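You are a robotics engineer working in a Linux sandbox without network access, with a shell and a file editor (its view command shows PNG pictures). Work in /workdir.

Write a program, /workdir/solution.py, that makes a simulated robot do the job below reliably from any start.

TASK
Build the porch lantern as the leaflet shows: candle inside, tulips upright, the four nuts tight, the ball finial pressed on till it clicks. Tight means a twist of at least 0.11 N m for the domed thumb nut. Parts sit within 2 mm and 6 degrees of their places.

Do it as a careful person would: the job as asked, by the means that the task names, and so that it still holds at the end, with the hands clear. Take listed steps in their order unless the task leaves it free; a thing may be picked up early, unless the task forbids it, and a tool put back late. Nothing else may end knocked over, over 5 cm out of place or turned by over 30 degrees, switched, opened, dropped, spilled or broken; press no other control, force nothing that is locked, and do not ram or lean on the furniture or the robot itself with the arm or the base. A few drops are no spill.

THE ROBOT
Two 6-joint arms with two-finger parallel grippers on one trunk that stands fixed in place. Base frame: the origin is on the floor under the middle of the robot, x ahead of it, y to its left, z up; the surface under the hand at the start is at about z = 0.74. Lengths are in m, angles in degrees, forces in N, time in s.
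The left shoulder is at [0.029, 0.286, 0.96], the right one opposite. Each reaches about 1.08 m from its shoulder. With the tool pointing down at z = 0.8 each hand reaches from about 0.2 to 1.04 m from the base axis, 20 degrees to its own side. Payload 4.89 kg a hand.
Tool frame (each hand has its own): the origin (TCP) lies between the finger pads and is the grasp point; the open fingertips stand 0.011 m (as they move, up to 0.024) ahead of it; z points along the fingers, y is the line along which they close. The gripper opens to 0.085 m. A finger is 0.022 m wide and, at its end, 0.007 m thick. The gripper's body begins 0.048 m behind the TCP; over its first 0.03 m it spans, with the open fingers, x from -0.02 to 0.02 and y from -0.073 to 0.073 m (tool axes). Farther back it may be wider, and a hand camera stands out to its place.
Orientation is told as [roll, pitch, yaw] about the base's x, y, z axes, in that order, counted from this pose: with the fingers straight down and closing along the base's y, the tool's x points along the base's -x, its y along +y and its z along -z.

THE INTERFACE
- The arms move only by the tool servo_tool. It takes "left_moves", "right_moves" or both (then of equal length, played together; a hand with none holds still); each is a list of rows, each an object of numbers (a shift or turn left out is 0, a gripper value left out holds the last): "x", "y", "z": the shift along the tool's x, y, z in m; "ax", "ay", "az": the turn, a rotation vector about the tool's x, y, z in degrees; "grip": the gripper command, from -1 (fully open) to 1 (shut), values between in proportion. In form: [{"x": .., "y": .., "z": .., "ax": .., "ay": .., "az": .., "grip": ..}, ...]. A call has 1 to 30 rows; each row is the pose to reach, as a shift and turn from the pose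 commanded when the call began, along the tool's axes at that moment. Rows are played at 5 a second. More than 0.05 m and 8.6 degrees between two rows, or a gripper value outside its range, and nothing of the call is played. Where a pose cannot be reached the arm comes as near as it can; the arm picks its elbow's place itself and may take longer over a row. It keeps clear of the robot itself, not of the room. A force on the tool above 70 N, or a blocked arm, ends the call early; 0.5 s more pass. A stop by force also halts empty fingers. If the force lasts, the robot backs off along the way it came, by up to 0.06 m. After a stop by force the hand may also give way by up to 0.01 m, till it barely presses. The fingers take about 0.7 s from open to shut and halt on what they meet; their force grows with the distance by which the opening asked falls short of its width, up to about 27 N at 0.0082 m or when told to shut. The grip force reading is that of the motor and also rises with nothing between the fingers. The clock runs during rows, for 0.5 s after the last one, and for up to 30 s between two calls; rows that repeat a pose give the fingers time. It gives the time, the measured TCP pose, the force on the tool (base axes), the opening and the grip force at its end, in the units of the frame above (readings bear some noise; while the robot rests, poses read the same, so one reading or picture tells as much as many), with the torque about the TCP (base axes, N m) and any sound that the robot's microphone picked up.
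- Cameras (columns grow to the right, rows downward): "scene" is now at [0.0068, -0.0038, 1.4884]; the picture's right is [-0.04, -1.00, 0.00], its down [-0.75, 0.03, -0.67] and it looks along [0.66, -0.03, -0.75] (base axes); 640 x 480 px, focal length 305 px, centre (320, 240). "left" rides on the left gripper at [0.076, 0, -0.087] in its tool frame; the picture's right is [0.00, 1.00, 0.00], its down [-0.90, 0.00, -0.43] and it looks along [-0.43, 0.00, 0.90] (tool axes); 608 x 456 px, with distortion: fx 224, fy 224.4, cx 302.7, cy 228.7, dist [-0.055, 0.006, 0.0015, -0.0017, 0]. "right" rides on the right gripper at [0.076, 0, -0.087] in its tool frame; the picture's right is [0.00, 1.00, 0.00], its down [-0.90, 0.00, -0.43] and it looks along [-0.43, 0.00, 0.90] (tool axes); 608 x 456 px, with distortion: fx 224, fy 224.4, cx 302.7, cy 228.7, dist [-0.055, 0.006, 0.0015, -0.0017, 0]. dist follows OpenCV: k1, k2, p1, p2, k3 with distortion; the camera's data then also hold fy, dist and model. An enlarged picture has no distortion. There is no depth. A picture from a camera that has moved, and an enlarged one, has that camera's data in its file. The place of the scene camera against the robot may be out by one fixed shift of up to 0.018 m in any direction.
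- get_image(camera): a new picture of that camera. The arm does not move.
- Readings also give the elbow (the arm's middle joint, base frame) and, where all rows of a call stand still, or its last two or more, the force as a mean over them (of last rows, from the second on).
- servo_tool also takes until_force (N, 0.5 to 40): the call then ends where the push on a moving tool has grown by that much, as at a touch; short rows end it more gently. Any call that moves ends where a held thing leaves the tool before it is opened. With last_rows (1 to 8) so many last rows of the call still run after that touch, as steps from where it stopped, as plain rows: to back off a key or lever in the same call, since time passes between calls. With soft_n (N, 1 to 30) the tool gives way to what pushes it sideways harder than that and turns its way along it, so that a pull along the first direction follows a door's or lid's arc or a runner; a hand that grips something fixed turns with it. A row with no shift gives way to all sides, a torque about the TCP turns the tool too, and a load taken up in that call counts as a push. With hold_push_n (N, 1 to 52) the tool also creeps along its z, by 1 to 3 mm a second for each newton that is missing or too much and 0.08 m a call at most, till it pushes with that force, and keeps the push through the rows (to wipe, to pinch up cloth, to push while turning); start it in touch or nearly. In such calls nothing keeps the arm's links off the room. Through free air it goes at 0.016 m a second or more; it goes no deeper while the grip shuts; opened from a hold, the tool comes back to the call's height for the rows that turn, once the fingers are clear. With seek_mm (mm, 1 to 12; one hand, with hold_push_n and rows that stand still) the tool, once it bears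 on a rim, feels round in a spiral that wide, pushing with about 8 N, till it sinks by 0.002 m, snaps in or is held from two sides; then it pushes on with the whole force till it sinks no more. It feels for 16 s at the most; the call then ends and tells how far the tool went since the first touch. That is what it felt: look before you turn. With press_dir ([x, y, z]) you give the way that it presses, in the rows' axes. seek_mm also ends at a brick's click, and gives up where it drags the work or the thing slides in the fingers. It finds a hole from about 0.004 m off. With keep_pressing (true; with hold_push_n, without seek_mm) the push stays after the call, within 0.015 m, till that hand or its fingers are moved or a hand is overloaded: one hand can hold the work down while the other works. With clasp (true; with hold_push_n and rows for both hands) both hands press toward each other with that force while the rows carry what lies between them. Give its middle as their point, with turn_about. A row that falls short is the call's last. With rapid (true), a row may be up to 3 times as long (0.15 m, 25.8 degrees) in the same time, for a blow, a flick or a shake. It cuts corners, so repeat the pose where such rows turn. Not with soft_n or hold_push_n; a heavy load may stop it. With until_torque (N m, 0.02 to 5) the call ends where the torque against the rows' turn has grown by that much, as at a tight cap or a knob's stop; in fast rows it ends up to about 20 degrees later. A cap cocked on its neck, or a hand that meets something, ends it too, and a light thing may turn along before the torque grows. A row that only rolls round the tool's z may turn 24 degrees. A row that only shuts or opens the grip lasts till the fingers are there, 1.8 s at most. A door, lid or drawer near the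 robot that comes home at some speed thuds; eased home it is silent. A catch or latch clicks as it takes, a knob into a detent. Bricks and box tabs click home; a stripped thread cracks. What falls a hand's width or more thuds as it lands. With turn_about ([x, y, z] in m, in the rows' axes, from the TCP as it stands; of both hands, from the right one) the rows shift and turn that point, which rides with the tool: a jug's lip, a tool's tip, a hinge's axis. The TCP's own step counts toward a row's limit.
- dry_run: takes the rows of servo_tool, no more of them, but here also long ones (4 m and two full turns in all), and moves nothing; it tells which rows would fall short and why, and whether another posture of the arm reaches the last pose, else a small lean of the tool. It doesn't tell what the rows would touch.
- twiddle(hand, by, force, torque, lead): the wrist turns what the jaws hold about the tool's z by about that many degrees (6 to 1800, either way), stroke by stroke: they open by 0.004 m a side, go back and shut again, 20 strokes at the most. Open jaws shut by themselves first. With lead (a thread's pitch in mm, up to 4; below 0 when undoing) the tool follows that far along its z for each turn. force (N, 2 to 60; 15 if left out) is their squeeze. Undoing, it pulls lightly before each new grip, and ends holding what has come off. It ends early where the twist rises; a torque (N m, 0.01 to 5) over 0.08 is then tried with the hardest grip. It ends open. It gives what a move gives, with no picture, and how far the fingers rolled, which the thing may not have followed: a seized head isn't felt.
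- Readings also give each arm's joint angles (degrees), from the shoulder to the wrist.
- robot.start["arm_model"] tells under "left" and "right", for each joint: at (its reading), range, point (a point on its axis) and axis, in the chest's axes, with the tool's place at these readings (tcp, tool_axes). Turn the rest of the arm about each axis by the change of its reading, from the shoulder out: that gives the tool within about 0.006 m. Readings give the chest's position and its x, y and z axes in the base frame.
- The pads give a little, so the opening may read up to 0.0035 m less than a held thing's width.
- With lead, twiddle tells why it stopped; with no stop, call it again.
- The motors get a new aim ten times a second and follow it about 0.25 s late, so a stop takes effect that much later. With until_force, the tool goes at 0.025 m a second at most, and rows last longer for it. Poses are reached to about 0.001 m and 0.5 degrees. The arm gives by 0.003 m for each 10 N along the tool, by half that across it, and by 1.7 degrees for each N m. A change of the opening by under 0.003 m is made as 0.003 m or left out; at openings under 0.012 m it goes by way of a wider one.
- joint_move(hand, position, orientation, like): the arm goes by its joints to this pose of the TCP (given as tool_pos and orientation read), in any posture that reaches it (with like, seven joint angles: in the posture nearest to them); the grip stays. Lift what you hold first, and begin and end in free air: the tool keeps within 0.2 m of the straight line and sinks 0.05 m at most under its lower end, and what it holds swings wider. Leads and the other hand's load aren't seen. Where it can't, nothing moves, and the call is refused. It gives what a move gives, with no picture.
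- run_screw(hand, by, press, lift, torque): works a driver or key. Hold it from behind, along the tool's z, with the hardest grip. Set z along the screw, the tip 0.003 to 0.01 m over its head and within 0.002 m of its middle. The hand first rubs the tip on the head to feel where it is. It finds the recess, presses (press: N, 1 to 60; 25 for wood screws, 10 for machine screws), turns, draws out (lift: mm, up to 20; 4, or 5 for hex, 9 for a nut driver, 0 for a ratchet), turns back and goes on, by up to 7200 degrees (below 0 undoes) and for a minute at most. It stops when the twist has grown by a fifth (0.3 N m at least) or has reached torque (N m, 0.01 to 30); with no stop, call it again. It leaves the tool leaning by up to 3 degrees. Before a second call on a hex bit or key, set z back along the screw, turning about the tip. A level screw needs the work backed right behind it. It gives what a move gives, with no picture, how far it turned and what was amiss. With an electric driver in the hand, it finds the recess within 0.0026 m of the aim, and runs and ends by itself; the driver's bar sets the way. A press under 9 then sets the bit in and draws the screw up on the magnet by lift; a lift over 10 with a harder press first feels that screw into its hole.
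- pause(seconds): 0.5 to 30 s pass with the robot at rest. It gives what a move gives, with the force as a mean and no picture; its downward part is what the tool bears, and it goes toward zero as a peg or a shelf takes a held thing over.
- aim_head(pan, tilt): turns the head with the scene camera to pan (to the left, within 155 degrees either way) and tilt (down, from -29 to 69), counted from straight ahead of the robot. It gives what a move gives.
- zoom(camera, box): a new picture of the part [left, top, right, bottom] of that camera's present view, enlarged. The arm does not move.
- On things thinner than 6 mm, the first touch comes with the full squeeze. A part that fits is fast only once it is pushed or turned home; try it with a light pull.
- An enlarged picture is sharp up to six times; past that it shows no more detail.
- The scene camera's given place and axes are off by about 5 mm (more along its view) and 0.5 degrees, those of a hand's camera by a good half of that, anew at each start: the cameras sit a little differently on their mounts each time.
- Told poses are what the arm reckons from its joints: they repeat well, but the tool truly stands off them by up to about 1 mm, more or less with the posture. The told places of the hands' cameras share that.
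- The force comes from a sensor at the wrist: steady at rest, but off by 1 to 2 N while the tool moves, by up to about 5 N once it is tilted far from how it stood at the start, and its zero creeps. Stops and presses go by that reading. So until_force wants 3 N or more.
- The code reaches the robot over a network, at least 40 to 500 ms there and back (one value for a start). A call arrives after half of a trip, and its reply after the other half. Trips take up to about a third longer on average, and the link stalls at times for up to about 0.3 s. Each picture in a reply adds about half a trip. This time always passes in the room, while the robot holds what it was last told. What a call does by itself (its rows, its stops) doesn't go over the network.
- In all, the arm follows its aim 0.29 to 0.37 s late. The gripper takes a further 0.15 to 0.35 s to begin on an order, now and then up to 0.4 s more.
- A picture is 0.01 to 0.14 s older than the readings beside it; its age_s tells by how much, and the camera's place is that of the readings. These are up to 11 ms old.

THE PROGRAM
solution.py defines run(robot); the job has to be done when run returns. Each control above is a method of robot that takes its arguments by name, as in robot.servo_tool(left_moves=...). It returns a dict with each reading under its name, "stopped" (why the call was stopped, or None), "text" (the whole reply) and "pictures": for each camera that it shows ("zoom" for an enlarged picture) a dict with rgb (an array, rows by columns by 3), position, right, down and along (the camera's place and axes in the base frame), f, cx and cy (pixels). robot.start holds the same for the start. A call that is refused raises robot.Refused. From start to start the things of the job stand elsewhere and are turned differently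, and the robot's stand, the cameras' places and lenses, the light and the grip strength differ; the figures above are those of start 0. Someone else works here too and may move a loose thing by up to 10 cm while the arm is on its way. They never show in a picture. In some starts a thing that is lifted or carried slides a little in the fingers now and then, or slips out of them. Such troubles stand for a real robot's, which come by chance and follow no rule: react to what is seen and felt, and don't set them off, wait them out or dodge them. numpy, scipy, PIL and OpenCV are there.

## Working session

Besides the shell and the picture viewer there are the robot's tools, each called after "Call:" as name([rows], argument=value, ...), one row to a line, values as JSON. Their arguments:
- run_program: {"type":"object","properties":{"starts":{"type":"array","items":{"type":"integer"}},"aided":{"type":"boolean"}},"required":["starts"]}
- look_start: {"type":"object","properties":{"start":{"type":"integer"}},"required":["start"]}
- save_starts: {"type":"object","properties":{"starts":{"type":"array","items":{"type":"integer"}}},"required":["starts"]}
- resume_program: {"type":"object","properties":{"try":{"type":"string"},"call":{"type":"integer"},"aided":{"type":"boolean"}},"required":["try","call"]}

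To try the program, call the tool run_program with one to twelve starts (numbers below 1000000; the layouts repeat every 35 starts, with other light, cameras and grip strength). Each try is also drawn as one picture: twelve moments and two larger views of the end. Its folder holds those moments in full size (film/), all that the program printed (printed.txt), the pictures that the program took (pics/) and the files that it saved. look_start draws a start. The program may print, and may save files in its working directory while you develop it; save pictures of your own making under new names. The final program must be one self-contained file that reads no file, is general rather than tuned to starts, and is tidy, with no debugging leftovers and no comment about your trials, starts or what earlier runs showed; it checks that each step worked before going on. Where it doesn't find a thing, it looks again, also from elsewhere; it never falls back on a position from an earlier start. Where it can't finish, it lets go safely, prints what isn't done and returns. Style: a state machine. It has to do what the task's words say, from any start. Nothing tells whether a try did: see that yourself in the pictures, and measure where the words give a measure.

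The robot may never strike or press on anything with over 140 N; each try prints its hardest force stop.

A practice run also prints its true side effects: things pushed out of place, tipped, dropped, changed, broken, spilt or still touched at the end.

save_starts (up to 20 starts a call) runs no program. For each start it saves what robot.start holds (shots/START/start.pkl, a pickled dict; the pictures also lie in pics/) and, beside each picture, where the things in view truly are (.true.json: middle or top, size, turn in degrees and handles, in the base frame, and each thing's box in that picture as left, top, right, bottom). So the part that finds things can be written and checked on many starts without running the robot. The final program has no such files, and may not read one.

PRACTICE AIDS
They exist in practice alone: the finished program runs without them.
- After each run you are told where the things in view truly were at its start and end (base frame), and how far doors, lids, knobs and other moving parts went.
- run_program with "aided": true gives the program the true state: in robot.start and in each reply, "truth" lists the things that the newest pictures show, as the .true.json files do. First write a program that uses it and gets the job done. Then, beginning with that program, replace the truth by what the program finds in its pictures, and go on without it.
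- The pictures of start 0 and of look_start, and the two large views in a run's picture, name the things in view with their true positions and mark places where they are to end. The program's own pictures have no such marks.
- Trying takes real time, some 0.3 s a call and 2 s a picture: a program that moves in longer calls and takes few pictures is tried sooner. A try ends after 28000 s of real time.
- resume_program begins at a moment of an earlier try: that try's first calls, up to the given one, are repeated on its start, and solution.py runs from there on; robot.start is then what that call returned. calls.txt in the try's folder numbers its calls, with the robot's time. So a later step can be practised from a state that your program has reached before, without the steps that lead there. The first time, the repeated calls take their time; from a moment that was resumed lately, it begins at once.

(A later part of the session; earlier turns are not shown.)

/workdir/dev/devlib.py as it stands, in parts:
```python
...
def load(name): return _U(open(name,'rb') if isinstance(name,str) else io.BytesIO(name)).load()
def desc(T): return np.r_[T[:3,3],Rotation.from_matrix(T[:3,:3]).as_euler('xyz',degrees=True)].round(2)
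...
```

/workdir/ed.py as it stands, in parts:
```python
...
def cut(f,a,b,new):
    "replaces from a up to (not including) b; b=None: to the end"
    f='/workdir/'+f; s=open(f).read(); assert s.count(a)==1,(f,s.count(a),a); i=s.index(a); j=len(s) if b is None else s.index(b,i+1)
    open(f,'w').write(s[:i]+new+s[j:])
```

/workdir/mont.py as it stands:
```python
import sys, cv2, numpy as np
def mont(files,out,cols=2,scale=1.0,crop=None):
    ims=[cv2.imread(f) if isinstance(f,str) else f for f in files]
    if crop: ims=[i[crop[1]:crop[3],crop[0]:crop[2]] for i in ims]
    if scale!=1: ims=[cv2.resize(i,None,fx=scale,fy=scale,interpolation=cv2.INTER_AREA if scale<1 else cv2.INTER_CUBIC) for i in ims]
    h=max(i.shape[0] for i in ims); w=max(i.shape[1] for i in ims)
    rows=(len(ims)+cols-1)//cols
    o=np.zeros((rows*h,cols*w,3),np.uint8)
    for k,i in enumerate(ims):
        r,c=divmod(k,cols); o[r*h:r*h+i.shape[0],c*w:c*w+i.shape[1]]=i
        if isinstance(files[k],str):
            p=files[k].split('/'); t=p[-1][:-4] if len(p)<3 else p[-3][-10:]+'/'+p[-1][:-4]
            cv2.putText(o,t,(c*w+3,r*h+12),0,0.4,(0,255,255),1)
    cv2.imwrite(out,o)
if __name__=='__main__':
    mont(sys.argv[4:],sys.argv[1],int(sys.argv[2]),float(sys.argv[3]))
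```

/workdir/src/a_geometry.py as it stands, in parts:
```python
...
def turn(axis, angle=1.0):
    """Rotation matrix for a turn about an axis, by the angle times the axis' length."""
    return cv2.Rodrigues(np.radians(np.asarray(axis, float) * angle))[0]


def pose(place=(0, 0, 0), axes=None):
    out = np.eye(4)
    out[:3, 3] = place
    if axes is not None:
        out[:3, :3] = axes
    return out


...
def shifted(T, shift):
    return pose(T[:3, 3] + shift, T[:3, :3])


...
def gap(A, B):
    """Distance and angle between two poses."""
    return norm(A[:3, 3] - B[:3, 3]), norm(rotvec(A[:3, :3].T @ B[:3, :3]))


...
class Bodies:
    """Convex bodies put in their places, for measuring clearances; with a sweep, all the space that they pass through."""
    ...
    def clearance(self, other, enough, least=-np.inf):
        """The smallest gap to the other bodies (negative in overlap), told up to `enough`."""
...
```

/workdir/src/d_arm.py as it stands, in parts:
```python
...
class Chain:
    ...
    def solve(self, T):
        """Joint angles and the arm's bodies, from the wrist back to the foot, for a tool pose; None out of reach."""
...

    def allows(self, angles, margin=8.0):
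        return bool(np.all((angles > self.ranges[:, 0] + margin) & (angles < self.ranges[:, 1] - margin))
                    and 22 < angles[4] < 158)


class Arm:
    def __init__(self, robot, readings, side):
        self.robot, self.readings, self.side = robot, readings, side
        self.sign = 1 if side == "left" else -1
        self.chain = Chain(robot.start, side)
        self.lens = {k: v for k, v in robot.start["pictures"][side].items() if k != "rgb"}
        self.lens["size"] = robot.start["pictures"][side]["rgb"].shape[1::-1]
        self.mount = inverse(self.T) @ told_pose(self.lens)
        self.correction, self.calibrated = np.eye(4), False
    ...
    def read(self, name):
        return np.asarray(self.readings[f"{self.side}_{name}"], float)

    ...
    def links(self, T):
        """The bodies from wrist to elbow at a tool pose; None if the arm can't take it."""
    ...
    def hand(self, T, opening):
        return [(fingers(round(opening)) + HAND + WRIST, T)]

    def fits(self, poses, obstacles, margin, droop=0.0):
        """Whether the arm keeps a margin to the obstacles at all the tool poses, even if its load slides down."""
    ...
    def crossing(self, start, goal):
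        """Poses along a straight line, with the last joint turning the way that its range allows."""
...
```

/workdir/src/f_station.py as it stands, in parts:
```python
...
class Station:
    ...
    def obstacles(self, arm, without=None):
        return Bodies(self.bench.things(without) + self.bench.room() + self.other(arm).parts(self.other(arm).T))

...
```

```bash
cd /workdir && cat dev/off.py; ls runs/024_start5/ck* runs/024_start4/ck03[5-9]* runs/024_start13/ck04[4-6]* runs/024_start13/ck03[45]* runs/024_start13/ck00*; cat dev/t4.py; cat src/c_vision.py
```

```text
import sys,glob,pickle,os
sys.path.insert(0,'/workdir')
from mont import mont
for _f in sorted(glob.glob('/workdir/src/*.py'))+['/workdir/dev/devlib.py']: exec(compile(open(_f).read(),_f,'exec'))
def draw(view,items,scale=1,others=()):
    im=cv2.resize(view.rgb[:,:,::-1],None,fx=scale,fy=scale,interpolation=cv2.INTER_CUBIC).copy()
    for sh,T in items:
        l,px,n=outline(view,sh,T,others)
        for p in px:
            q=(p+.5)*scale-.5; cv2.circle(im,(int(round(q[0]*16)),int(round(q[1]*16))),14,(255,0,255),-1,cv2.LINE_AA,4)
    return im
import json
def picture(run,call):
    d=f'/workdir/runs/{run}'
    calls=[int(l.split()[0]) for l in open(d+'/calls.txt') if 'zoom' in l]
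    fs=sorted(glob.glob(d+'/pics/*_zoom.json'),key=lambda f:int(os.path.basename(f).split('_')[0])); f=fs[calls.index(call)-len(calls)]
    p=json.load(open(f)); p['rgb']=cv2.imread(f[:-4]+'png')[:,:,::-1]; return p
def ck(run,n): return load(glob.glob(f'/workdir/runs/{run}/ck{n:04d}_*')[0])[0]
def shot(run,call,arm,opening=None):
    v=View(picture(run,call),arm.correction,arm.offset); v.tool=v.told@inverse(arm.mount)
    v.blockers=[(fingers(round(arm.opening if opening is None else opening))+HAND[:1],v.tool,1.5)]; return v
def crop(view,items,point,half=40,scale=4,others=()):
    im=draw(view,items,scale,others); p=((view.project(point)[0]+.5)*scale).astype(int); h=half*scale
    return np.pad(im,((h,h),(h,h),(0,0)))[max(p[1],0):max(p[1],0)+2*h,max(p[0],0):max(p[0],0)+2*h]
runs/024_start13/ck0044_choose.pkl
runs/024_start13/ck0056_align.pkl
runs/024_start13/ck0063_insert.pkl
runs/024_start13/ck0067_choose.pkl
runs/024_start13/ck0068_recover.pkl
runs/024_start13/ck0071_choose.pkl
runs/024_start13/ck0084_align.pkl
runs/024_start13/ck0091_insert.pkl
runs/024_start13/ck0095_choose.pkl
runs/024_start13/ck0340_set_down.pkl
runs/024_start13/ck0346_choose.pkl
runs/024_start13/ck0352_recover.pkl
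runs/024_start13/ck0356_choose.pkl
runs/024_start13/ck0444_choose.pkl
runs/024_start13/ck0447_choose.pkl
runs/024_start13/ck0447_recover.pkl
runs/024_start13/ck0458_set_down.pkl
runs/024_start13/ck0464_choose.pkl
runs/024_start13/ck0464_recover.pkl
runs/024_start4/ck0350_choose.pkl
runs/024_start4/ck0360_set_down.pkl
runs/024_start4/ck0366_choose.pkl
runs/024_start4/ck0368_recover.pkl
runs/024_start4/ck0370_choose.pkl
runs/024_start4/ck0383_set_down.pkl
runs/024_start4/ck0384_recover.pkl
runs/024_start4/ck0385_set_down.pkl
runs/024_start4/ck0386_recover.pkl
runs/024_start4/ck0387_set_down.pkl
runs/024_start4/ck0388_recover.pkl
runs/024_start4/ck0389_set_down.pkl
runs/024_start4/ck0390_recover.pkl
runs/024_start4/ck0391_set_down.pkl
runs/024_start4/ck0392_recover.pkl
runs/024_start4/ck0393_set_down.pkl
runs/024_start4/ck0394_recover.pkl
runs/024_start4/ck0395_set_down.pkl
runs/024_start4/ck0396_recover.pkl
runs/024_start4/ck0397_set_down.pkl
runs/024_start4/ck0398_recover.pkl
runs/024_start4/ck0399_recover.pkl
runs/024_start4/ck0399_set_down.pkl
runs/024_start5/ck0046_choose.pkl
runs/024_start5/ck0058_align.pkl
runs/024_start5/ck0067_insert.pkl
runs/024_start5/ck0071_choose.pkl
runs/024_start5/ck0083_align.pkl
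runs/024_start5/ck0090_insert.pkl
runs/024_start5/ck0094_choose.pkl
runs/024_start5/ck0094_recover.pkl
from off import *
import time
for s in map(int,sys.argv[1:]):
    f=f'/workdir/tmp/S{s}.pkl'
    if not os.path.exists(f):
        S,views,cal=load(f'/workdir/runs/009_start{s}/survey.pkl'); b=S.bench; b.refine_mat(views)
        for sh in KIT: b.search(views,sh,b.everywhere(step_for(sh),-15 if sh in (FRAME,PANEL,POST) else 80),step_for(sh),b.missing(sh))
        b.surveyed=True; dump(S,f,False)
    S=load(f); b=S.bench
    for a in S.arms: a.home=pose((480,b.mat[1,3]+a.sign*400,1080),upright(0))
    for step in leaflet_order():
        step=list(step)
        n=0
        while step and n<14:
            n+=1
            t=time.time(); sh=step[0].shape
            step.sort(key=lambda sl:-(b.base@sl.T)[0,3])
            plans=[]
            for th in [x for x in b.loose if x.shape is sh]:
                p=Planner(S,th).plan(S.arms,step[0])
                if p: plans.append(p)
                if p and sh in SMALL: break
            if not plans: print(s,sh.name,'NO PLAN'); break
            p=max(plans,key=lambda p:p.worth)
            sh in SMALL and print(s,sh.name,p.arm.side,'w',p.grip.width,'slot' if p.slot else 'stage',round(p.worth,1),desc(p.thing.T@p.grip.T).round(),desc(p.goal@p.grip.T).round(),round(time.time()-t,1),flush=True)
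            if p.slot: b.loose.remove(p.thing); b.fitted.append(Thing(sh,p.slot.T)); step.remove(p.slot)
            else: p.thing.T=unspun(sh,p.goal)
# ---------------------------------------------------------------- pictures and model fitting

# For each colour: the range of red over blue, and of green over both less a share of the former.
COLOURS = {"blue": ((-0.7, -0.13), (-0.05, 0.19)), "wood": ((0.24, 0.9), (-0.06, 0.085)),
           "walnut": ((0.15, 1.2), (-0.4, -0.045)), "brass": ((0.1, 3.0), (0.09, 0.7)),
           "green": ((-0.6, 0.1), (0.16, 0.7)), "wax": ((-0.03, 0.29), (0.0, 0.15)),
           "paper": ((-0.12, 0.24), (-0.05, 0.12))}


def toned(rgb):
    """Log brightness and two log colour ratios."""
    return np.log(rgb + 14) @ np.float32([[1 / 3, 1 / 3, 1 / 3], [1, 0, -1], [-0.7, 1.4, -0.7]]).T


def told_pose(picture):
    axes = np.column_stack([picture[k] for k in ("right", "down", "along")])
    return pose(1000 * np.asarray(picture["position"]), Rotation.from_matrix(axes).as_matrix())


class View:
    """A picture without distortion, with its camera's pose and the bodies that block its sight."""

    def __init__(self, picture, told=None, correction=np.eye(4), blockers=()):
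        self.told = told_pose(picture) if told is None else told
        self.T = self.told @ correction
        self.f, self.centre = picture["f"], np.array([picture["cx"], picture["cy"]]) - 0.5
        self.rgb = np.ascontiguousarray(picture["rgb"])
        self.size = np.array(self.rgb.shape[1::-1])
        self.blockers = list(blockers)
        self.cache = {}

    @property
    def eye(self):
        return self.T[:3, 3]

    def project(self, points):
        q = (np.asarray(points) - self.eye) @ self.T[:3, :3]
        depth = np.maximum(q[..., 2], 1.0)
        return self.f * q[..., :2] / depth[..., None] + self.centre, depth

    def rays(self, pixels):
        xy = (np.asarray(pixels, float) - self.centre) / self.f
        return unit(np.concatenate([xy, np.ones_like(xy[..., :1])], axis=-1) @ self.T[:3, :3].T)

    def on_plane(self, pixels, z):
        rays = self.rays(pixels)
        return self.eye + rays * ((z - self.eye[2]) / rays[..., 2:])

    def inside(self, pixels, margin=3):
        return ((pixels >= margin) & (pixels < self.size - 1 - margin)).all(axis=-1)

    def smoothed(self, blur):
        if blur not in self.cache:
            self.cache[blur] = cv2.GaussianBlur(self.rgb.astype(np.float32), (0, 0), blur)
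        return self.cache[blur]

    def coloured(self, colour):
        """How much each pixel looks like the colour, from 0 to 1."""
        if colour not in self.cache:
            _, warm, green = cv2.split(toned(self.smoothed(1.0)))
            out = np.ones_like(warm)
            for value, (low, high), soft in zip((warm, green - 0.15 * warm), COLOURS[colour], (0.1, 0.04)):
                out *= np.clip(0.5 + np.minimum(value - low, high - value) / soft, 0, 1)
            self.cache[colour] = out
        return self.cache[colour]

    def edginess(self, shade, spread):
        """For eight edge directions: how strong an edge lies within `spread` pixels."""
        key = (shade, spread)
        if key not in self.cache:
            tones = toned(self.smoothed(1.0 if spread < 8 else 2.0)) * np.float32([shade, 1, 1])
            gx, gy = (cv2.Sobel(tones, -1, *order) / 4 for order in ((1, 0), (0, 1)))
            whole = np.sum(gx * gx + gy * gy, axis=2) + 1e-9
            strength, layers = whole / (whole + (0.08 if spread < 8 else 0.05) ** 2), []
            disc = cv2.getStructuringElement(cv2.MORPH_ELLIPSE, (2 * spread - 1,) * 2)
            for a in np.arange(8) * np.pi / 8:
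                share = np.sum((gx * np.float32(np.cos(a)) + gy * np.float32(np.sin(a))) ** 2, axis=2) / whole
                layers.append(cv2.blur(cv2.dilate(strength * share ** 4, disc), (spread | 1,) * 2))
            self.cache[key] = np.array(layers)
        return self.cache[key]

    def hidden(self, points, things):
        return hidden_from(self.eye, points, list(things) + self.blockers)


def hidden_from(eye, points, things):
    """Which points lie behind the given (solids, pose, margin)."""
    out = np.zeros(len(points), bool)
    middle = points.mean(axis=0)
    spread = np.linalg.norm(points - middle, axis=1).max()
    for solids, T, grow in things:
        back = inverse(T)
        local, own_eye, centre = apply(back, points), apply(back, eye), apply(back, middle)
        for solid in solids:
            if solid.hides(centre[None], own_eye, spread + grow + 1)[0]:
                out |= solid.hides(local, own_eye, grow)
    return out


def sample(image, pixels):
    flat = pixels.reshape(len(pixels), -1, 2).astype(np.float32)
    out = cv2.remap(image, flat, None, cv2.INTER_LINEAR, borderMode=cv2.BORDER_REPLICATE)
    return out.reshape(pixels.shape[:-1] + image.shape[2:])


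def outline(view, shape, T, others=()):
    """The visible edge samples of a part: points in its frame, pixels and edge normals."""
    local, tangents = shape.samples(apply(inverse(T), view.eye))
    points = apply(T, local)
    pixels, depth = view.project(points)
    along = view.project(points + 0.5 * tangents @ T[:3, :3].T)[0] - pixels
    keep = view.inside(pixels) & (depth > 20) & (np.linalg.norm(along, axis=1) * depth / view.f > 0.12)
    if keep.any():
        keep[keep] = ~view.hidden(points[keep], [(shape.solids, T, -0.15), *others])
    along = unit(along[keep])
    return local[keep], pixels[keep], np.c_[-along[:, 1], along[:, 0]]


@dataclass
class Edges:
    """For each sample of a model: the nearest steps in the picture across its edge."""
    view: View
    local: np.ndarray
    normals: np.ndarray
    places: np.ndarray
    strengths: np.ndarray
    scale: float

    def misses(self, T):
        return self.places - np.sum(self.view.project(apply(T, self.local))[0] * self.normals, axis=1)[:, None]

    def pull(self, T, width):
        """Miss (px) and weight of each sample, its candidate steps weighed by their nearness."""
        misses = self.misses(T)
        likely = self.strengths * np.exp(-0.5 * (misses / width) ** 2)
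        total = likely.sum(axis=1)
        return (likely * misses).sum(axis=1) / (total + 1e-9), total / (total + 0.15)

    def slopes(self, T, pivot):
        """How each miss changes as the part shifts (mm) and turns (degrees) about the pivot."""
        points = apply(T, self.local)
        pixels, depth = self.view.project(points)
        lean = np.sum((pixels - self.view.centre) * self.normals, axis=1)
        push = (np.c_[self.view.f * self.normals, -lean] / depth[:, None]) @ self.view.T[:3, :3].T
        return np.c_[push, np.radians(np.cross(points - pivot, push))]

    def support(self, T):
        width = max(1.3, 0.35 * self.scale)
        return (self.strengths * np.exp(-0.5 * (self.misses(T) / width) ** 2)).max(axis=1)


def steepest(slopes, near):
    """Where the plain colours change fastest near the given steps; on a log scale, edges seem to lie too far in the dark."""
    rows, last = np.arange(len(near))[:, None, None], slopes.shape[1] - 1
    window = slopes[rows, np.clip(near[..., None] + np.arange(-2, 3), 0, last)]
    window = np.sum(window * window[:, :, 2:3], axis=3)
    top = 1 + np.argmax(window[..., 1:4], axis=2)
    before, peak, after = (np.take_along_axis(window, top[..., None] + k, axis=2)[..., 0] for k in (-1, 0, 1))
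    return near + top - 2 + np.clip(0.5 * (before - after) / np.minimum(before - 2 * peak + after, -1e-6), -0.6, 0.6)


def find_edges(view, shape, T, reach, others=()):
    local, pixels, normals = outline(view, shape, T, others)
    if len(local) < 6:
        return None
    scale = view.f / float(np.median(view.project(apply(T, local))[1]))
    span = max(5.0, reach * scale)
    stride = max(1.0, span / 24)
    steps = np.arange(-np.ceil(span / stride) - 1, np.ceil(span / stride) + 2) * stride
    along = np.c_[normals[:, 1], -normals[:, 0]]
    smooth = view.smoothed(1.0 if stride < 1.6 else 2.0)
    lanes = [pixels[:, None] + steps[None, :, None] * normals[:, None] + side * along[:, None]
             for side in (-2.0, 0.0, 2.0)]
    profile = np.mean([sample(smooth, lane) for lane in lanes], axis=0)
    tones = toned(profile) * [shape.shade, 1, 1]
    slope = np.linalg.norm(tones[:, 2:] - tones[:, :-2], axis=2)
    before, peak, after = slope[:, :-2], slope[:, 1:-1], slope[:, 2:]
    strength = np.where((peak > before) & (peak >= after), peak ** 2 / (peak ** 2 + 0.06 ** 2), 0)
    strength *= np.sqrt(peak / (peak.max(axis=1, keepdims=True) + 1e-6))
    best = np.argsort(-strength, axis=1)[:, :5]
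    places = steps[1] + stride * steepest(profile[:, 2:] - profile[:, :-2], best + 1)
    places += np.sum(pixels * normals, axis=1)[:, None]
    return Edges(view, local, normals, places, np.take_along_axis(strength, best, axis=1), scale)


def nudged(T, step, pivot):
    R = turn(step[3:])
    return pose(pivot + R @ (T[:3, 3] - pivot) + step[:3], R @ T[:3, :3])


@dataclass
class Fit:
    T: np.ndarray
    score: float = 0.0
    count: int = 0
    colour: float = 0.0

    @property
    def merit(self):
        return self.score * min(1.0, self.colour / 0.6) * min(1.0, self.count / 25)


def colour_share(views, shape, T, others=()):
    """How much of what can be seen of the part has its colour."""
    points, shares = apply(T, shape.filling), []
    for view in views:
        pixels = view.project(points)[0]
        seen = view.inside(pixels) & ~view.hidden(points, others)
        if seen.any():
            shares.append(sample(view.coloured(shape.colour), pixels[seen][:, None])[:, 0])
    return float(np.concatenate(shares).mean()) if shares else 0.0


def fit(views, shape, guess, slack, reach, others=(), pivot=None, axes=np.eye(3)):
    """Moves a part's model from a guessed pose onto the edges in the pictures.

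    slack: how far the guess may be off along (mm) and about (degrees) the given axes.
    reach: how far (mm) to look for edges at first. pivot: the point of the part that slack is about.
    """
    T, edges = guess.copy(), []
    pivot = shape.middle if pivot is None else pivot
    frame = np.kron(np.eye(2), axes)
    stiffness = frame @ np.diag(1 / np.asarray(slack, float) ** 2) @ frame.T
    reaches = [reach]
    while reaches[-1] > 1.0:
        reaches.append(reaches[-1] * 0.5)
    for reach in reaches:
        edges = [e for e in (find_edges(v, shape, T, reach * 1.5, others) for v in views) if e]
        if not edges:
            return Fit(guess)
        for share in (0.7, 0.6, 0.5, 0.4, 0.35):
            centre = apply(T, pivot)
            off = np.r_[centre - apply(guess, pivot), rotvec(T[:3, :3] @ guess[:3, :3].T)]
            A, b = stiffness.copy(), -stiffness @ off
            if not shape.spin:
                A[3:, 3:] += 1e4 * np.outer(T[:3, 2], T[:3, 2])
            for e in edges:
                width = max(1.0, share * reach * e.scale)
                miss, weight = e.pull(T, width)
                J = e.slopes(T, centre)
                weight = weight / max(1.5, 0.5 * e.scale, width) ** 2
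                A += J.T @ (J * weight[:, None])
                b += J.T @ (weight * miss)
            T = nudged(T, np.linalg.solve(A, b), centre)
    support = np.concatenate([e.support(T) for e in edges])
    return Fit(T, float(support.mean()), len(support), colour_share(views, shape, T, others))


def look_up(view, image, places, points, layers=None):
    """Sum of an image's values at the points put at each place, and how many fell in the picture."""
    axes = view.T[:3, :3].astype(np.float32)
    q = ((places - view.eye).astype(np.float32) @ axes)[:, None] + points.astype(np.float32) @ axes
    zoom = view.f / np.maximum(q[..., 2], 1)
    u, v = ((q[..., k] * zoom + np.float32(view.centre[k] + 0.5)).astype(np.int32) for k in (0, 1))
    seen = (u >= 0) & (u < view.size[0]) & (v >= 0) & (v < view.size[1])
    u, v = u * seen, v * seen
    return ((image[v, u] if layers is None else image[layers, v, u]) * seen).sum(axis=1), seen.sum(axis=1)


def edge_layers(along):
    return np.round(np.arctan2(along[:, 0], -along[:, 1]) * 8 / np.pi).astype(int) % 8


def spread_for(view, step, depth):
    return int(np.clip(round(0.7 * step * view.f / depth), 2, 14))


def likeness(views, shape, T, step, others):
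    """How well the pictures bear out all visible edges of a part that is within a step of its place."""
    values = []
    for view in views:
        local, pixels, normals = outline(view, shape, T, others)
        if len(local):
            layers = view.edginess(shape.shade, spread_for(view, step, norm(view.eye - T[:3, 3])))
            u, v = np.round(pixels).astype(int).T
            values.append(layers[edge_layers(np.c_[normals[:, 1], -normals[:, 0]]), v, u])
    values = np.concatenate(values) if values else np.zeros(0)
    return float(values.sum() / max(len(values), 25))


def scan(views, shape, stances, places, step, keep, others=()):
    """Tries a part in each stance at each place, and returns the likeliest poses, well apart."""
    found = []
    for stance in stances:
        filling = apply(stance, shape.filling[:12])
        total, count = np.sum([look_up(v, v.coloured(shape.colour), places, filling) for v in views], axis=0)
        colour = total / np.maximum(count, 8)
        spots, colour = places[colour > 0.35], np.minimum(1, colour[colour > 0.35] / 0.7)
        if not len(spots):
            continue
        eye = apply(inverse(stance), (1, 1, 5000))
        points, tangents = shape.samples(eye)
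        tangents = tangents @ stance[:3, :3].T
        seen = ~np.any([solid.hides(points, eye, -0.15) for solid in shape.solids], axis=0)
        seen &= np.abs(tangents[:, 2]) < 0.95
        pick = np.flatnonzero(seen)[np.linspace(0, seen.sum() - 1, min(seen.sum(), 48)).astype(int)]
        points, tangents = apply(stance, points[pick]), tangents[pick]
        total, count = np.zeros(len(spots)), np.zeros(len(spots))
        for view in views:
            middle = spots.mean(axis=0) if len(places) < 2000 else view.on_plane(view.size / 2, spots[0, 2])
            pixels, depth = view.project(points + middle)
            layers = edge_layers(view.project(points + middle + tangents)[0] - pixels)
            edges = view.edginess(shape.shade, spread_for(view, step, np.median(depth)))
            part, number = look_up(view, edges, spots, points, layers)
            total, count = total + part, count + number
        score = total / np.maximum(count, 0.8 * len(points)) * colour
        for _ in range(3 * keep):
            best = int(np.argmax(score))
            if score[best] < 0.15:
                break
            found.append((score[best], colour[best], shifted(stance, spots[best])))
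            score[np.linalg.norm(spots - spots[best], axis=1) < 3 * step] = 0
    found = sorted(found, key=lambda item: -item[0])[:12 * keep]
    poses = []
    for _, _, T in sorted(found, key=lambda item: -item[1] * likeness(views, shape, item[2], step, others)):
        near = [P for P in poses if norm(apply(P, shape.middle) - apply(T, shape.middle)) < 3 * step]
        if len(near) < 3 and all(gap(P, T)[1] > 35 for P in near):
            poses.append(T)
            if len(poses) == keep:
                break
    return poses


def calibrate(views, shape, guess, correction):
    """Finds a camera's mounting error together with a level part's pose from several views of it."""
    T = guess.copy()
    stiffness = np.diag(1 / np.array([30, 30, 30, 0.1, 0.1, 30, 3, 3, 3, 0.4, 0.4, 0.4]) ** 2)
    sightings = []
    for view in views:
        view.T = view.told @ correction
        first = fit([view], shape, guess, (6, 6, 4, 0.5, 0.5, 3), 8)
        if first.score > 0.35:
            sightings.append((find_edges(view, shape, first.T, 1.5), first.T))
    if len(sightings) < max(5, len(views) - 2):
        return None, None
    marks = [(e, e.pull(own, max(1.0, 0.4 * e.scale)), own) for e, own in sightings]
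    goals = [np.sum(e.view.project(apply(own, e.local))[0] * e.normals, axis=1) + miss
             for e, (miss, _), own in marks]
    for _ in range(5):
        off = np.r_[np.zeros(3), rotvec(swing(Z, T[:3, 2])), correction[:3, 3], rotvec(correction[:3, :3])]
        A, b = stiffness.copy(), -stiffness @ off
        for (e, (_, weight), _), goal in zip(marks, goals):
            e.view.T = e.view.told @ correction
            miss = goal - np.sum(e.view.project(apply(T, e.local))[0] * e.normals, axis=1)
            own = -e.slopes(T, e.view.eye)
            J = np.c_[e.slopes(T, T[:3, 3]), own[:, :3] @ e.view.T[:3, :3], own[:, 3:] @ e.view.T[:3, :3]]
            A += J.T @ (J * weight[:, None]) / 4
            b += J.T @ (weight * miss) / 4
        step = np.linalg.solve(A, b)
        T = nudged(T, step[:6], T[:3, 3])
        correction = correction @ pose(step[6:9], turn(step[9:]))
    for view in views:
        view.T = view.told @ correction
    return correction, T
```

```bash
cd /workdir && cat > dev/u1.py <<'E'
from off import *
import time
def why(arm,T,obst,m=14):
    s=arm.chain.solve(T)
    if s is None: return 'unreach'
    if not arm.chain.allows(s[0]): return f'limits {s[0].round()}'
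    l=arm.links(T)
    if l is None: return f'self/barred {s[0].round()}'
    return f'{s[0].round()} hand {Bodies(arm.hand(T,arm.opening)).clearance(obst,50):.0f} links {[round(Bodies([k]).clearance(obst,50)) for k in l]}'
for run,n,side,goal in (('024_start5',94,'right',None),('024_start13',464,'left',None),('024_start13',447,'left','t'),('024_start4',368,'left','t'),('024_start13',352,'left','t')):
    job=load(sorted(glob.glob(f'/workdir/runs/{run}/ck{n:04d}_recover*'))[0])[0]; S=job.station
    arm=[a for a in S.arms if a.side==side][0]; print(run,n,'barred',[desc(b).round() for b in arm.barred]); bar=list(arm.barred); arm.barred=[]
    G=arm.home if goal is None else bar[-1] if bar else arm.home; ob=S.obstacles(arm)
    print(' start',desc(arm.T).round(),why(arm,arm.T,ob),arm.read('joint angles')); print(' goal',desc(G).round(),why(arm,G,ob))
    print(arm.chain.ranges.T)
    for extra in (0,50,150):
        h=max(arm.T[2,3],G[2,3])+extra; up,ov=shifted(arm.T,(h-arm.T[2,3])*Z),shifted(G,(h-G[2,3])*Z)
        print('  up',why(arm,up,ob),'| over',why(arm,ov,ob))
        c=arm.crossing(up,ov)
        if c is None: print('   no crossing'); continue
        for T in c:
            if not arm.fits([T],ob,14): print('    ',desc(T).round(),why(arm,T,ob)); break
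E
cd dev && python3 u1.py 2>&1 | grep -v Warn
```

```text
024_start5 94 barred [array([ 480., -411., 1079.,  180.,    0.,  180.]), array([ 480., -411., 1079.,  180.,    0.,  180.]), array([ 480., -411., 1079.,  180.,    0.,  180.]), array([ 480., -411., 1079.,  180.,    0.,  180.]), array([ 480., -411., 1079.,  180.,    0.,  180.]), array([ 480., -411., 1079.,  180.,    0.,  180.]), array([ 480., -411., 1079.,  180.,    0.,  180.]), array([ 480., -411., 1079.,  180.,    0.,  180.]), array([ 480., -411., 1079.,  180.,    0.,  180.]), array([ 480., -411., 1079.,  180.,    0.,  180.])]
 start [ 774.   44.  864. -180.    0. -151.] [ 24.  57.  45. 102.  90.  -5.] hand 19 links [50, 50, 50, 50] [ 24.   57.5   0.   44.6 102.   90.1  -4.6]
 goal [ 480. -411. 1079.  180.    0.  180.] [-17. -12. 110.  98.  90. -17.] hand 50 links [50, 50, 50, 50]
[[-170.  -95.    2.  -66. -170. -175.]
 [ 170.  112.  164.  273.  170.  175.]]
  up unreach | over [-17. -12. 110.  98.  90. -17.] hand 50 links [50, 50, 50, 50]
   no crossing
  up unreach | over [-17. -13. 103.  90.  90. -17.] hand 50 links [50, 50, 50, 50]
   no crossing
  up unreach | over [-17. -11.  87.  76.  90. -17.] hand 50 links [50, 50, 50, 50]
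   no crossing
024_start13 464 barred [array([299., 140., 817., 180.,  35.,  60.]), array([ 480.,  406., 1079.,  180.,    0.,  180.]), array([ 480.,  406., 1079.,  180.,    0.,  180.]), array([ 480.,  406., 1079.,  180.,    0.,  180.]), array([ 480.,  406., 1079.,  180.,    0.,  180.]), array([ 480.,  406., 1079.,  180.,    0.,  180.]), array([ 480.,  406., 1079.,  180.,    0.,  180.]), array([ 480.,  406., 1079.,  180.,    0.,  180.])]
 start [278. 103. 825. 180.   1.  90.] [ 35.   4. 141. 145.  90. -55.] hand 38 links [50, 50, 50, 50] [ 34.8   3.7   0.  140.7 145.4  89.6 -55.1]
 goal [ 480.  406. 1079.  180.    0.  180.] [-17. -12. 110.  98.  90. -17.] hand 50 links [50, 50, 50, 50]
[[-170.  -95.    2.  -66. -170. -175.]
 [ 170.  112.  164.  273.  170.  175.]]
  up [ 35. -18. 115.  97.  90. -55.] hand 50 links [50, 50, 12, -5] | over [-17. -12. 110.  98.  90. -17.] hand 50 links [50, 50, 50, 50]
     [ 293.  127. 1079.  180.    1.   98.] [ 30. -20. 116.  97.  90. -52.] hand 50 links [50, 50, 10, -8]
  up [ 35. -19. 108.  90.  90. -55.] hand 50 links [50, 50, 9, -6] | over [-17. -13. 103.  91.  90. -17.] hand 50 links [50, 50, 50, 50]
     [ 293.  127. 1129.  180.    1.   98.] [ 30. -20. 109.  89.  90. -52.] hand 50 links [50, 50, 6, -9]
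  up [ 35. -17.  92.  76.  90. -55.] hand 50 links [50, 50, 25, -1] | over [-17. -11.  87.  76.  90. -17.] hand 50 links [50, 50, 50, 50]
     [ 293.  127. 1229.  180.    1.   98.] [ 30. -18.  92.  75.  90. -52.] hand 50 links [50, 50, 20, -4]
024_start13 447 barred [array([299., 140., 817., 180.,  35.,  60.]), array([ 480.,  406., 1079.,  180.,    0.,  180.])]
 start [ 275.  101.  962. -180.   -0. -151.] [ 35. -13. 128. 116.  90.  65.] hand 50 links [50, 50, 35, 16] [ 35.5 -12.8   0.  128.5 115.9  89.7  64.8]
 goal [ 480.  406. 1079.  180.    0.  180.] [-17. -12. 110.  98.  90. -17.] hand 50 links [50, 50, 50, 50]
[[-170.  -95.    2.  -66. -170. -175.]
 [ 170.  112.  164.  273.  170.  175.]]
  up [ 35. -18. 114.  97.  90.  65.] hand 50 links [50, 50, 13, -4] | over [-17. -12. 110.  98.  90. -17.] hand 50 links [50, 50, 50, 50]
     [ 286.  117. 1079. -180.   -0. -152.] [ 32. -19. 115.  96.  90.  60.] hand 50 links [50, 50, 11, -6]
  up [ 35. -18. 107.  89.  90.  65.] hand 50 links [50, 50, 10, -5] | over [-17. -13. 103.  91.  90. -17.] hand 50 links [50, 50, 50, 50]
     [ 286.  117. 1129. -180.   -0. -152.] [ 32. -19. 108.  89.  90.  60.] hand 50 links [50, 50, 8, -7]
  up [ 35. -16.  91.  75.  90.  65.] hand 50 links [50, 50, 29, 0] | over [-17. -11.  87.  76.  90. -17.] hand 50 links [50, 50, 50, 50]
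     [ 286.  117. 1229. -180.   -0. -152.] [ 32. -17.  92.  75.  90.  60.] hand 50 links [50, 50, 22, -2]
024_start4 368 barred [array([ 363.,  256.,  817., -180.,   35., -120.])]
 start [381. 294. 963. 180.   0. 151.] [ -1. -19. 133. 113.  90. -31.] hand 50 links [50, 50, 50, 50] [ -1.5 -19.5   0.  132.9 113.4  90.  -30.8]
 goal [ 363.  256.  817. -180.   35. -120.] [ 29.  12. 145. 157. 125.  89.] hand 41 links [50, 50, 50, 50]
[[-170.  -95.    2.  -66. -170. -175.]
 [ 170.  112.  164.  273.  170.  175.]]
  up [ -1. -19. 133. 113.  90. -31.] hand 50 links [50, 50, 50, 50] | over [ 29. -11. 135. 124. 125.  89.] hand 50 links [50, 50, 50, 13]
     [ 367.  264.  963.  170.   25. -142.] [ 23. -15. 135. 124. 117.  62.] hand 50 links [50, 50, 50, 14]
  up [ -1. -22. 127. 104.  90. -31.] hand 50 links [50, 50, 50, 50] | over [ 29. -16. 130. 114. 125.  89.] hand 50 links [50, 50, 41, -1]
     [ 370.  271. 1013.  167.   17. -158.] [ 17. -21. 129. 114. 110.  40.] hand 50 links [50, 50, 46, 13]
  up [ -1. -24. 113.  89.  90. -31.] hand 50 links [50, 50, 50, 50] | over [ 29. -20. 117.  98. 125.  89.] hand 50 links [50, 50, 17, -11]
     [ 371.  273. 1113.  167.   14. -162.] [ 16. -24. 116.  97. 108.  35.] hand 50 links [50, 50, 37, 11]
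024_start13 352 barred [array([ 274., -226.,  826.,  180.,   -0.,  120.])]
 start [ 270. -231.  952.  180.   -0. -121.] [ 61.  29.  82. 111.  90. 120.] hand 28 links [50, 50, 50, 50] [ 60.7  28.7   0.   82.  110.7  89.8 120. ]
 goal [ 274. -226.  826.  180.   -0.  120.] [ 60.  36.  90. 127.  90.   0.] hand 9 links [44, 50, 50, 50]
[[-170.  -95.    2.  -66. -170. -175.]
 [ 170.  112.  164.  273.  170.  175.]]
  up [ 61.  29.  82. 111.  90. 120.] hand 28 links [50, 50, 50, 50] | over [ 60.  28.  83. 111.  90.   0.] hand 8 links [50, 50, 50, 50]
     [ 271. -231.  952.  180.   -0. -135.] [ 61.  29.  82. 111.  90. 106.] hand 10 links [50, 50, 50, 50]
  up [ 61.  27.  77. 104.  90. 120.] hand 35 links [50, 50, 50, 50] | over [ 60.  26.  78. 104.  90.   0.] hand 27 links [50, 50, 50, 50]
     [ 271. -230. 1002.  180.   -0. -142.] [ 61.  27.  78. 104.  90.  99.] hand 14 links [50, 50, 50, 50]
  up [ 61.  25.  65.  90.  90. 120.] hand 50 links [50, 50, 50, 50] | over [60. 24. 66. 91. 90.  0.] hand 50 links [50, 50, 50, 50]
```

```bash
cd /workdir && cat ed.py && python3 - <<'E'
from ed import *
f='src/d_arm.py'
cut(f,'    def allows(self, angles','class Arm:','''    def tool_at(self, angles):
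        T = self.tool
        for point, axis, angle in zip(self.points[::-1], self.axes[::-1], (angles - self.at)[::-1]):
            R = turn(axis, angle)
            T = pose(point - R @ point, R) @ T
        return T

    def sweep(self, first, last):
        """Tool poses, one row apart, as the joints go evenly from the first angles to the last."""
        shares = np.linspace(0, 1, 25)
        marks = [self.tool_at(first + share * (last - first)) for share in shares]
        rows = np.cumsum([1e-9] + [max(np.divide(gap(a, b), (40, 7))) + 1e-9 for a, b in zip(marks, marks[1:])])
        shares = np.interp(np.linspace(0, rows[-1], math.ceil(rows[-1]) + 1)[1:], rows, shares)
        return [self.tool_at(first + share * (last - first)) for share in shares]

    def allows(self, angles, margin=8.0):
        return bool(np.all((angles > self.ranges[:, 0] + margin) & (angles < self.ranges[:, 1] - margin))
                    and 22 < angles[4] < 158)


''')
E
grep -n "def allows" -A6 src/d_arm.py; ls shots/5 shots/5/pics; python3 -c "
import json;d=json.load(open('/workdir/shots/5/pics/'+sorted(__import__('os').listdir('/workdir/shots/5/pics'))[-1]));print(str(d)[:1500])"; cat tr2.py
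```

```text
def sub(f,a,b):
    f='/workdir/'+f; s=open(f).read(); assert s.count(a)==1,(f,s.count(a),a); open(f,'w').write(s.replace(a,b))
def cut(f,a,b,new):
    "replaces from a up to (not including) b; b=None: to the end"
    f='/workdir/'+f; s=open(f).read(); assert s.count(a)==1,(f,s.count(a),a); i=s.index(a); j=len(s) if b is None else s.index(b,i+1)
    open(f,'w').write(s[:i]+new+s[j:])
116:    def allows(self, angles, margin=8.0):
117-        return bool(np.all((angles > self.ranges[:, 0] + margin) & (angles < self.ranges[:, 1] - margin))
118-                    and 22 < angles[4] < 158)
119-
120-
121-class Arm:
122-    def __init__(self, robot, readings, side):
shots/5:
pics
start.pkl

shots/5/pics:
000_left.json
000_left.png
000_left.true.json
000_right.json
000_right.png
000_right.true.json
000_scene.json
000_scene.png
000_scene.true.json
{'time_s': 0.0, 'things': [{'name': 'lantern base', 'centre': [0.775, 0.046, 0.828], 'size': [0.134, 0.134, 0.158], 'yaw': -76.0, 'tilt': 0, 'foot_top_z': [0.749, 0.907], 'box': [258, 209, 307, 277]}, {'name': 'candle holder', 'centre': [0.716, -0.329, 0.758], 'size': [0.044, 0.044, 0.018], 'yaw': -20.0, 'tilt': 0, 'foot_top_z': [0.749, 0.767], 'box': [389, 254, 403, 267]}, {'name': 'battery candle', 'centre': [0.54, -0.221, 0.78], 'size': [0.038, 0.038, 0.063], 'yaw': -30.0, 'tilt': 0, 'foot_top_z': [0.749, 0.812], 'box': [370, 294, 385, 313]}, {'name': 'grooved corner post', 'centre': [0.698, 0.17, 0.809], 'size': [0.022, 0.022, 0.12], 'yaw': -91.0, 'tilt': 0, 'foot_top_z': [0.749, 0.869], 'box': [233, 248, 248, 281]}, {'name': 'tulip panel', 'centre': [0.67, -0.11, 0.807], 'size': [0.087, 0.005, 0.116], 'yaw': -91.0, 'tilt': 0, 'foot_top_z': [0.749, 0.865], 'box': [318, 250, 348, 279]}, {'name': 'grooved corner post', 'centre':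 [0.778, 0.169, 0.809], 'size': [0.022, 0.022, 0.12], 'yaw': -91.0, 'tilt': 0, 'foot_top_z': [0.749, 0.869], 'box': [236, 231, 249, 262]}, {'name': 'tulip panel', 'centre': [0.715, -0.111, 0.807], 'size': [0.087, 0.005, 0.116], 'yaw': -91.0, 'tilt': 0, 'foot_top_z': [0.749, 0.865], 'box': [317, 240, 346, 269]}, {'name': 'grooved corner post', 'centre': [0.699, 0.23, 0.809], 'size': [0.022, 0.022, 0.12], 'yaw': -1.0, 'tilt': 0, 'foot_top_z': [0.749, 0.869], 'box': [212, 249, 229, 282]}, {'name': 'tulip panel', 'centre': [0.76, -0.111, 0.807], 'size': 
import json,sys,pickle,numpy as np
for s in sys.argv[1:]:
    seen={}
    for c in ('scene','left','right'):
        for t in json.load(open(f'shots/{s}/pics/000_{c}.true.json'))['things']:
            seen[(t['name'],tuple(t['centre']))]=t
    T=list(seen.values())
    fr=[t for t in T if 'frame' in t['name']][0]
    o=np.array(fr['centre'][:2]); a=np.radians(fr['yaw']+90)
    R=np.array([[np.cos(a),np.sin(a)],[-np.sin(a),np.cos(a)]])
    out=[]
    for t in sorted(T,key=lambda t:t['name']):
        n=t['name'].split()[-1]
        if n in('frame',): continue
        if n in ('post','panel') and s!='0': continue
        p=R@(np.array(t['centre'][:2])-o)*1000
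        out.append(f"{n} {p[0]:.0f},{p[1]:.0f}"+(f" z{t['centre'][2]}" if t['centre'][2] not in(.78,.758,.756,.828) else '')+(f" y{t['yaw']:.0f}" if n in('base','nut','finial') else '')+(f" t{t['tilt']}" if t['tilt'] not in(0,90) else ''))
    print(s,'frame',fr['centre'],fr['yaw'],len([t for t in T if 'post' in t['name'] or 'panel' in t['name']]),'|','; '.join(out))
```

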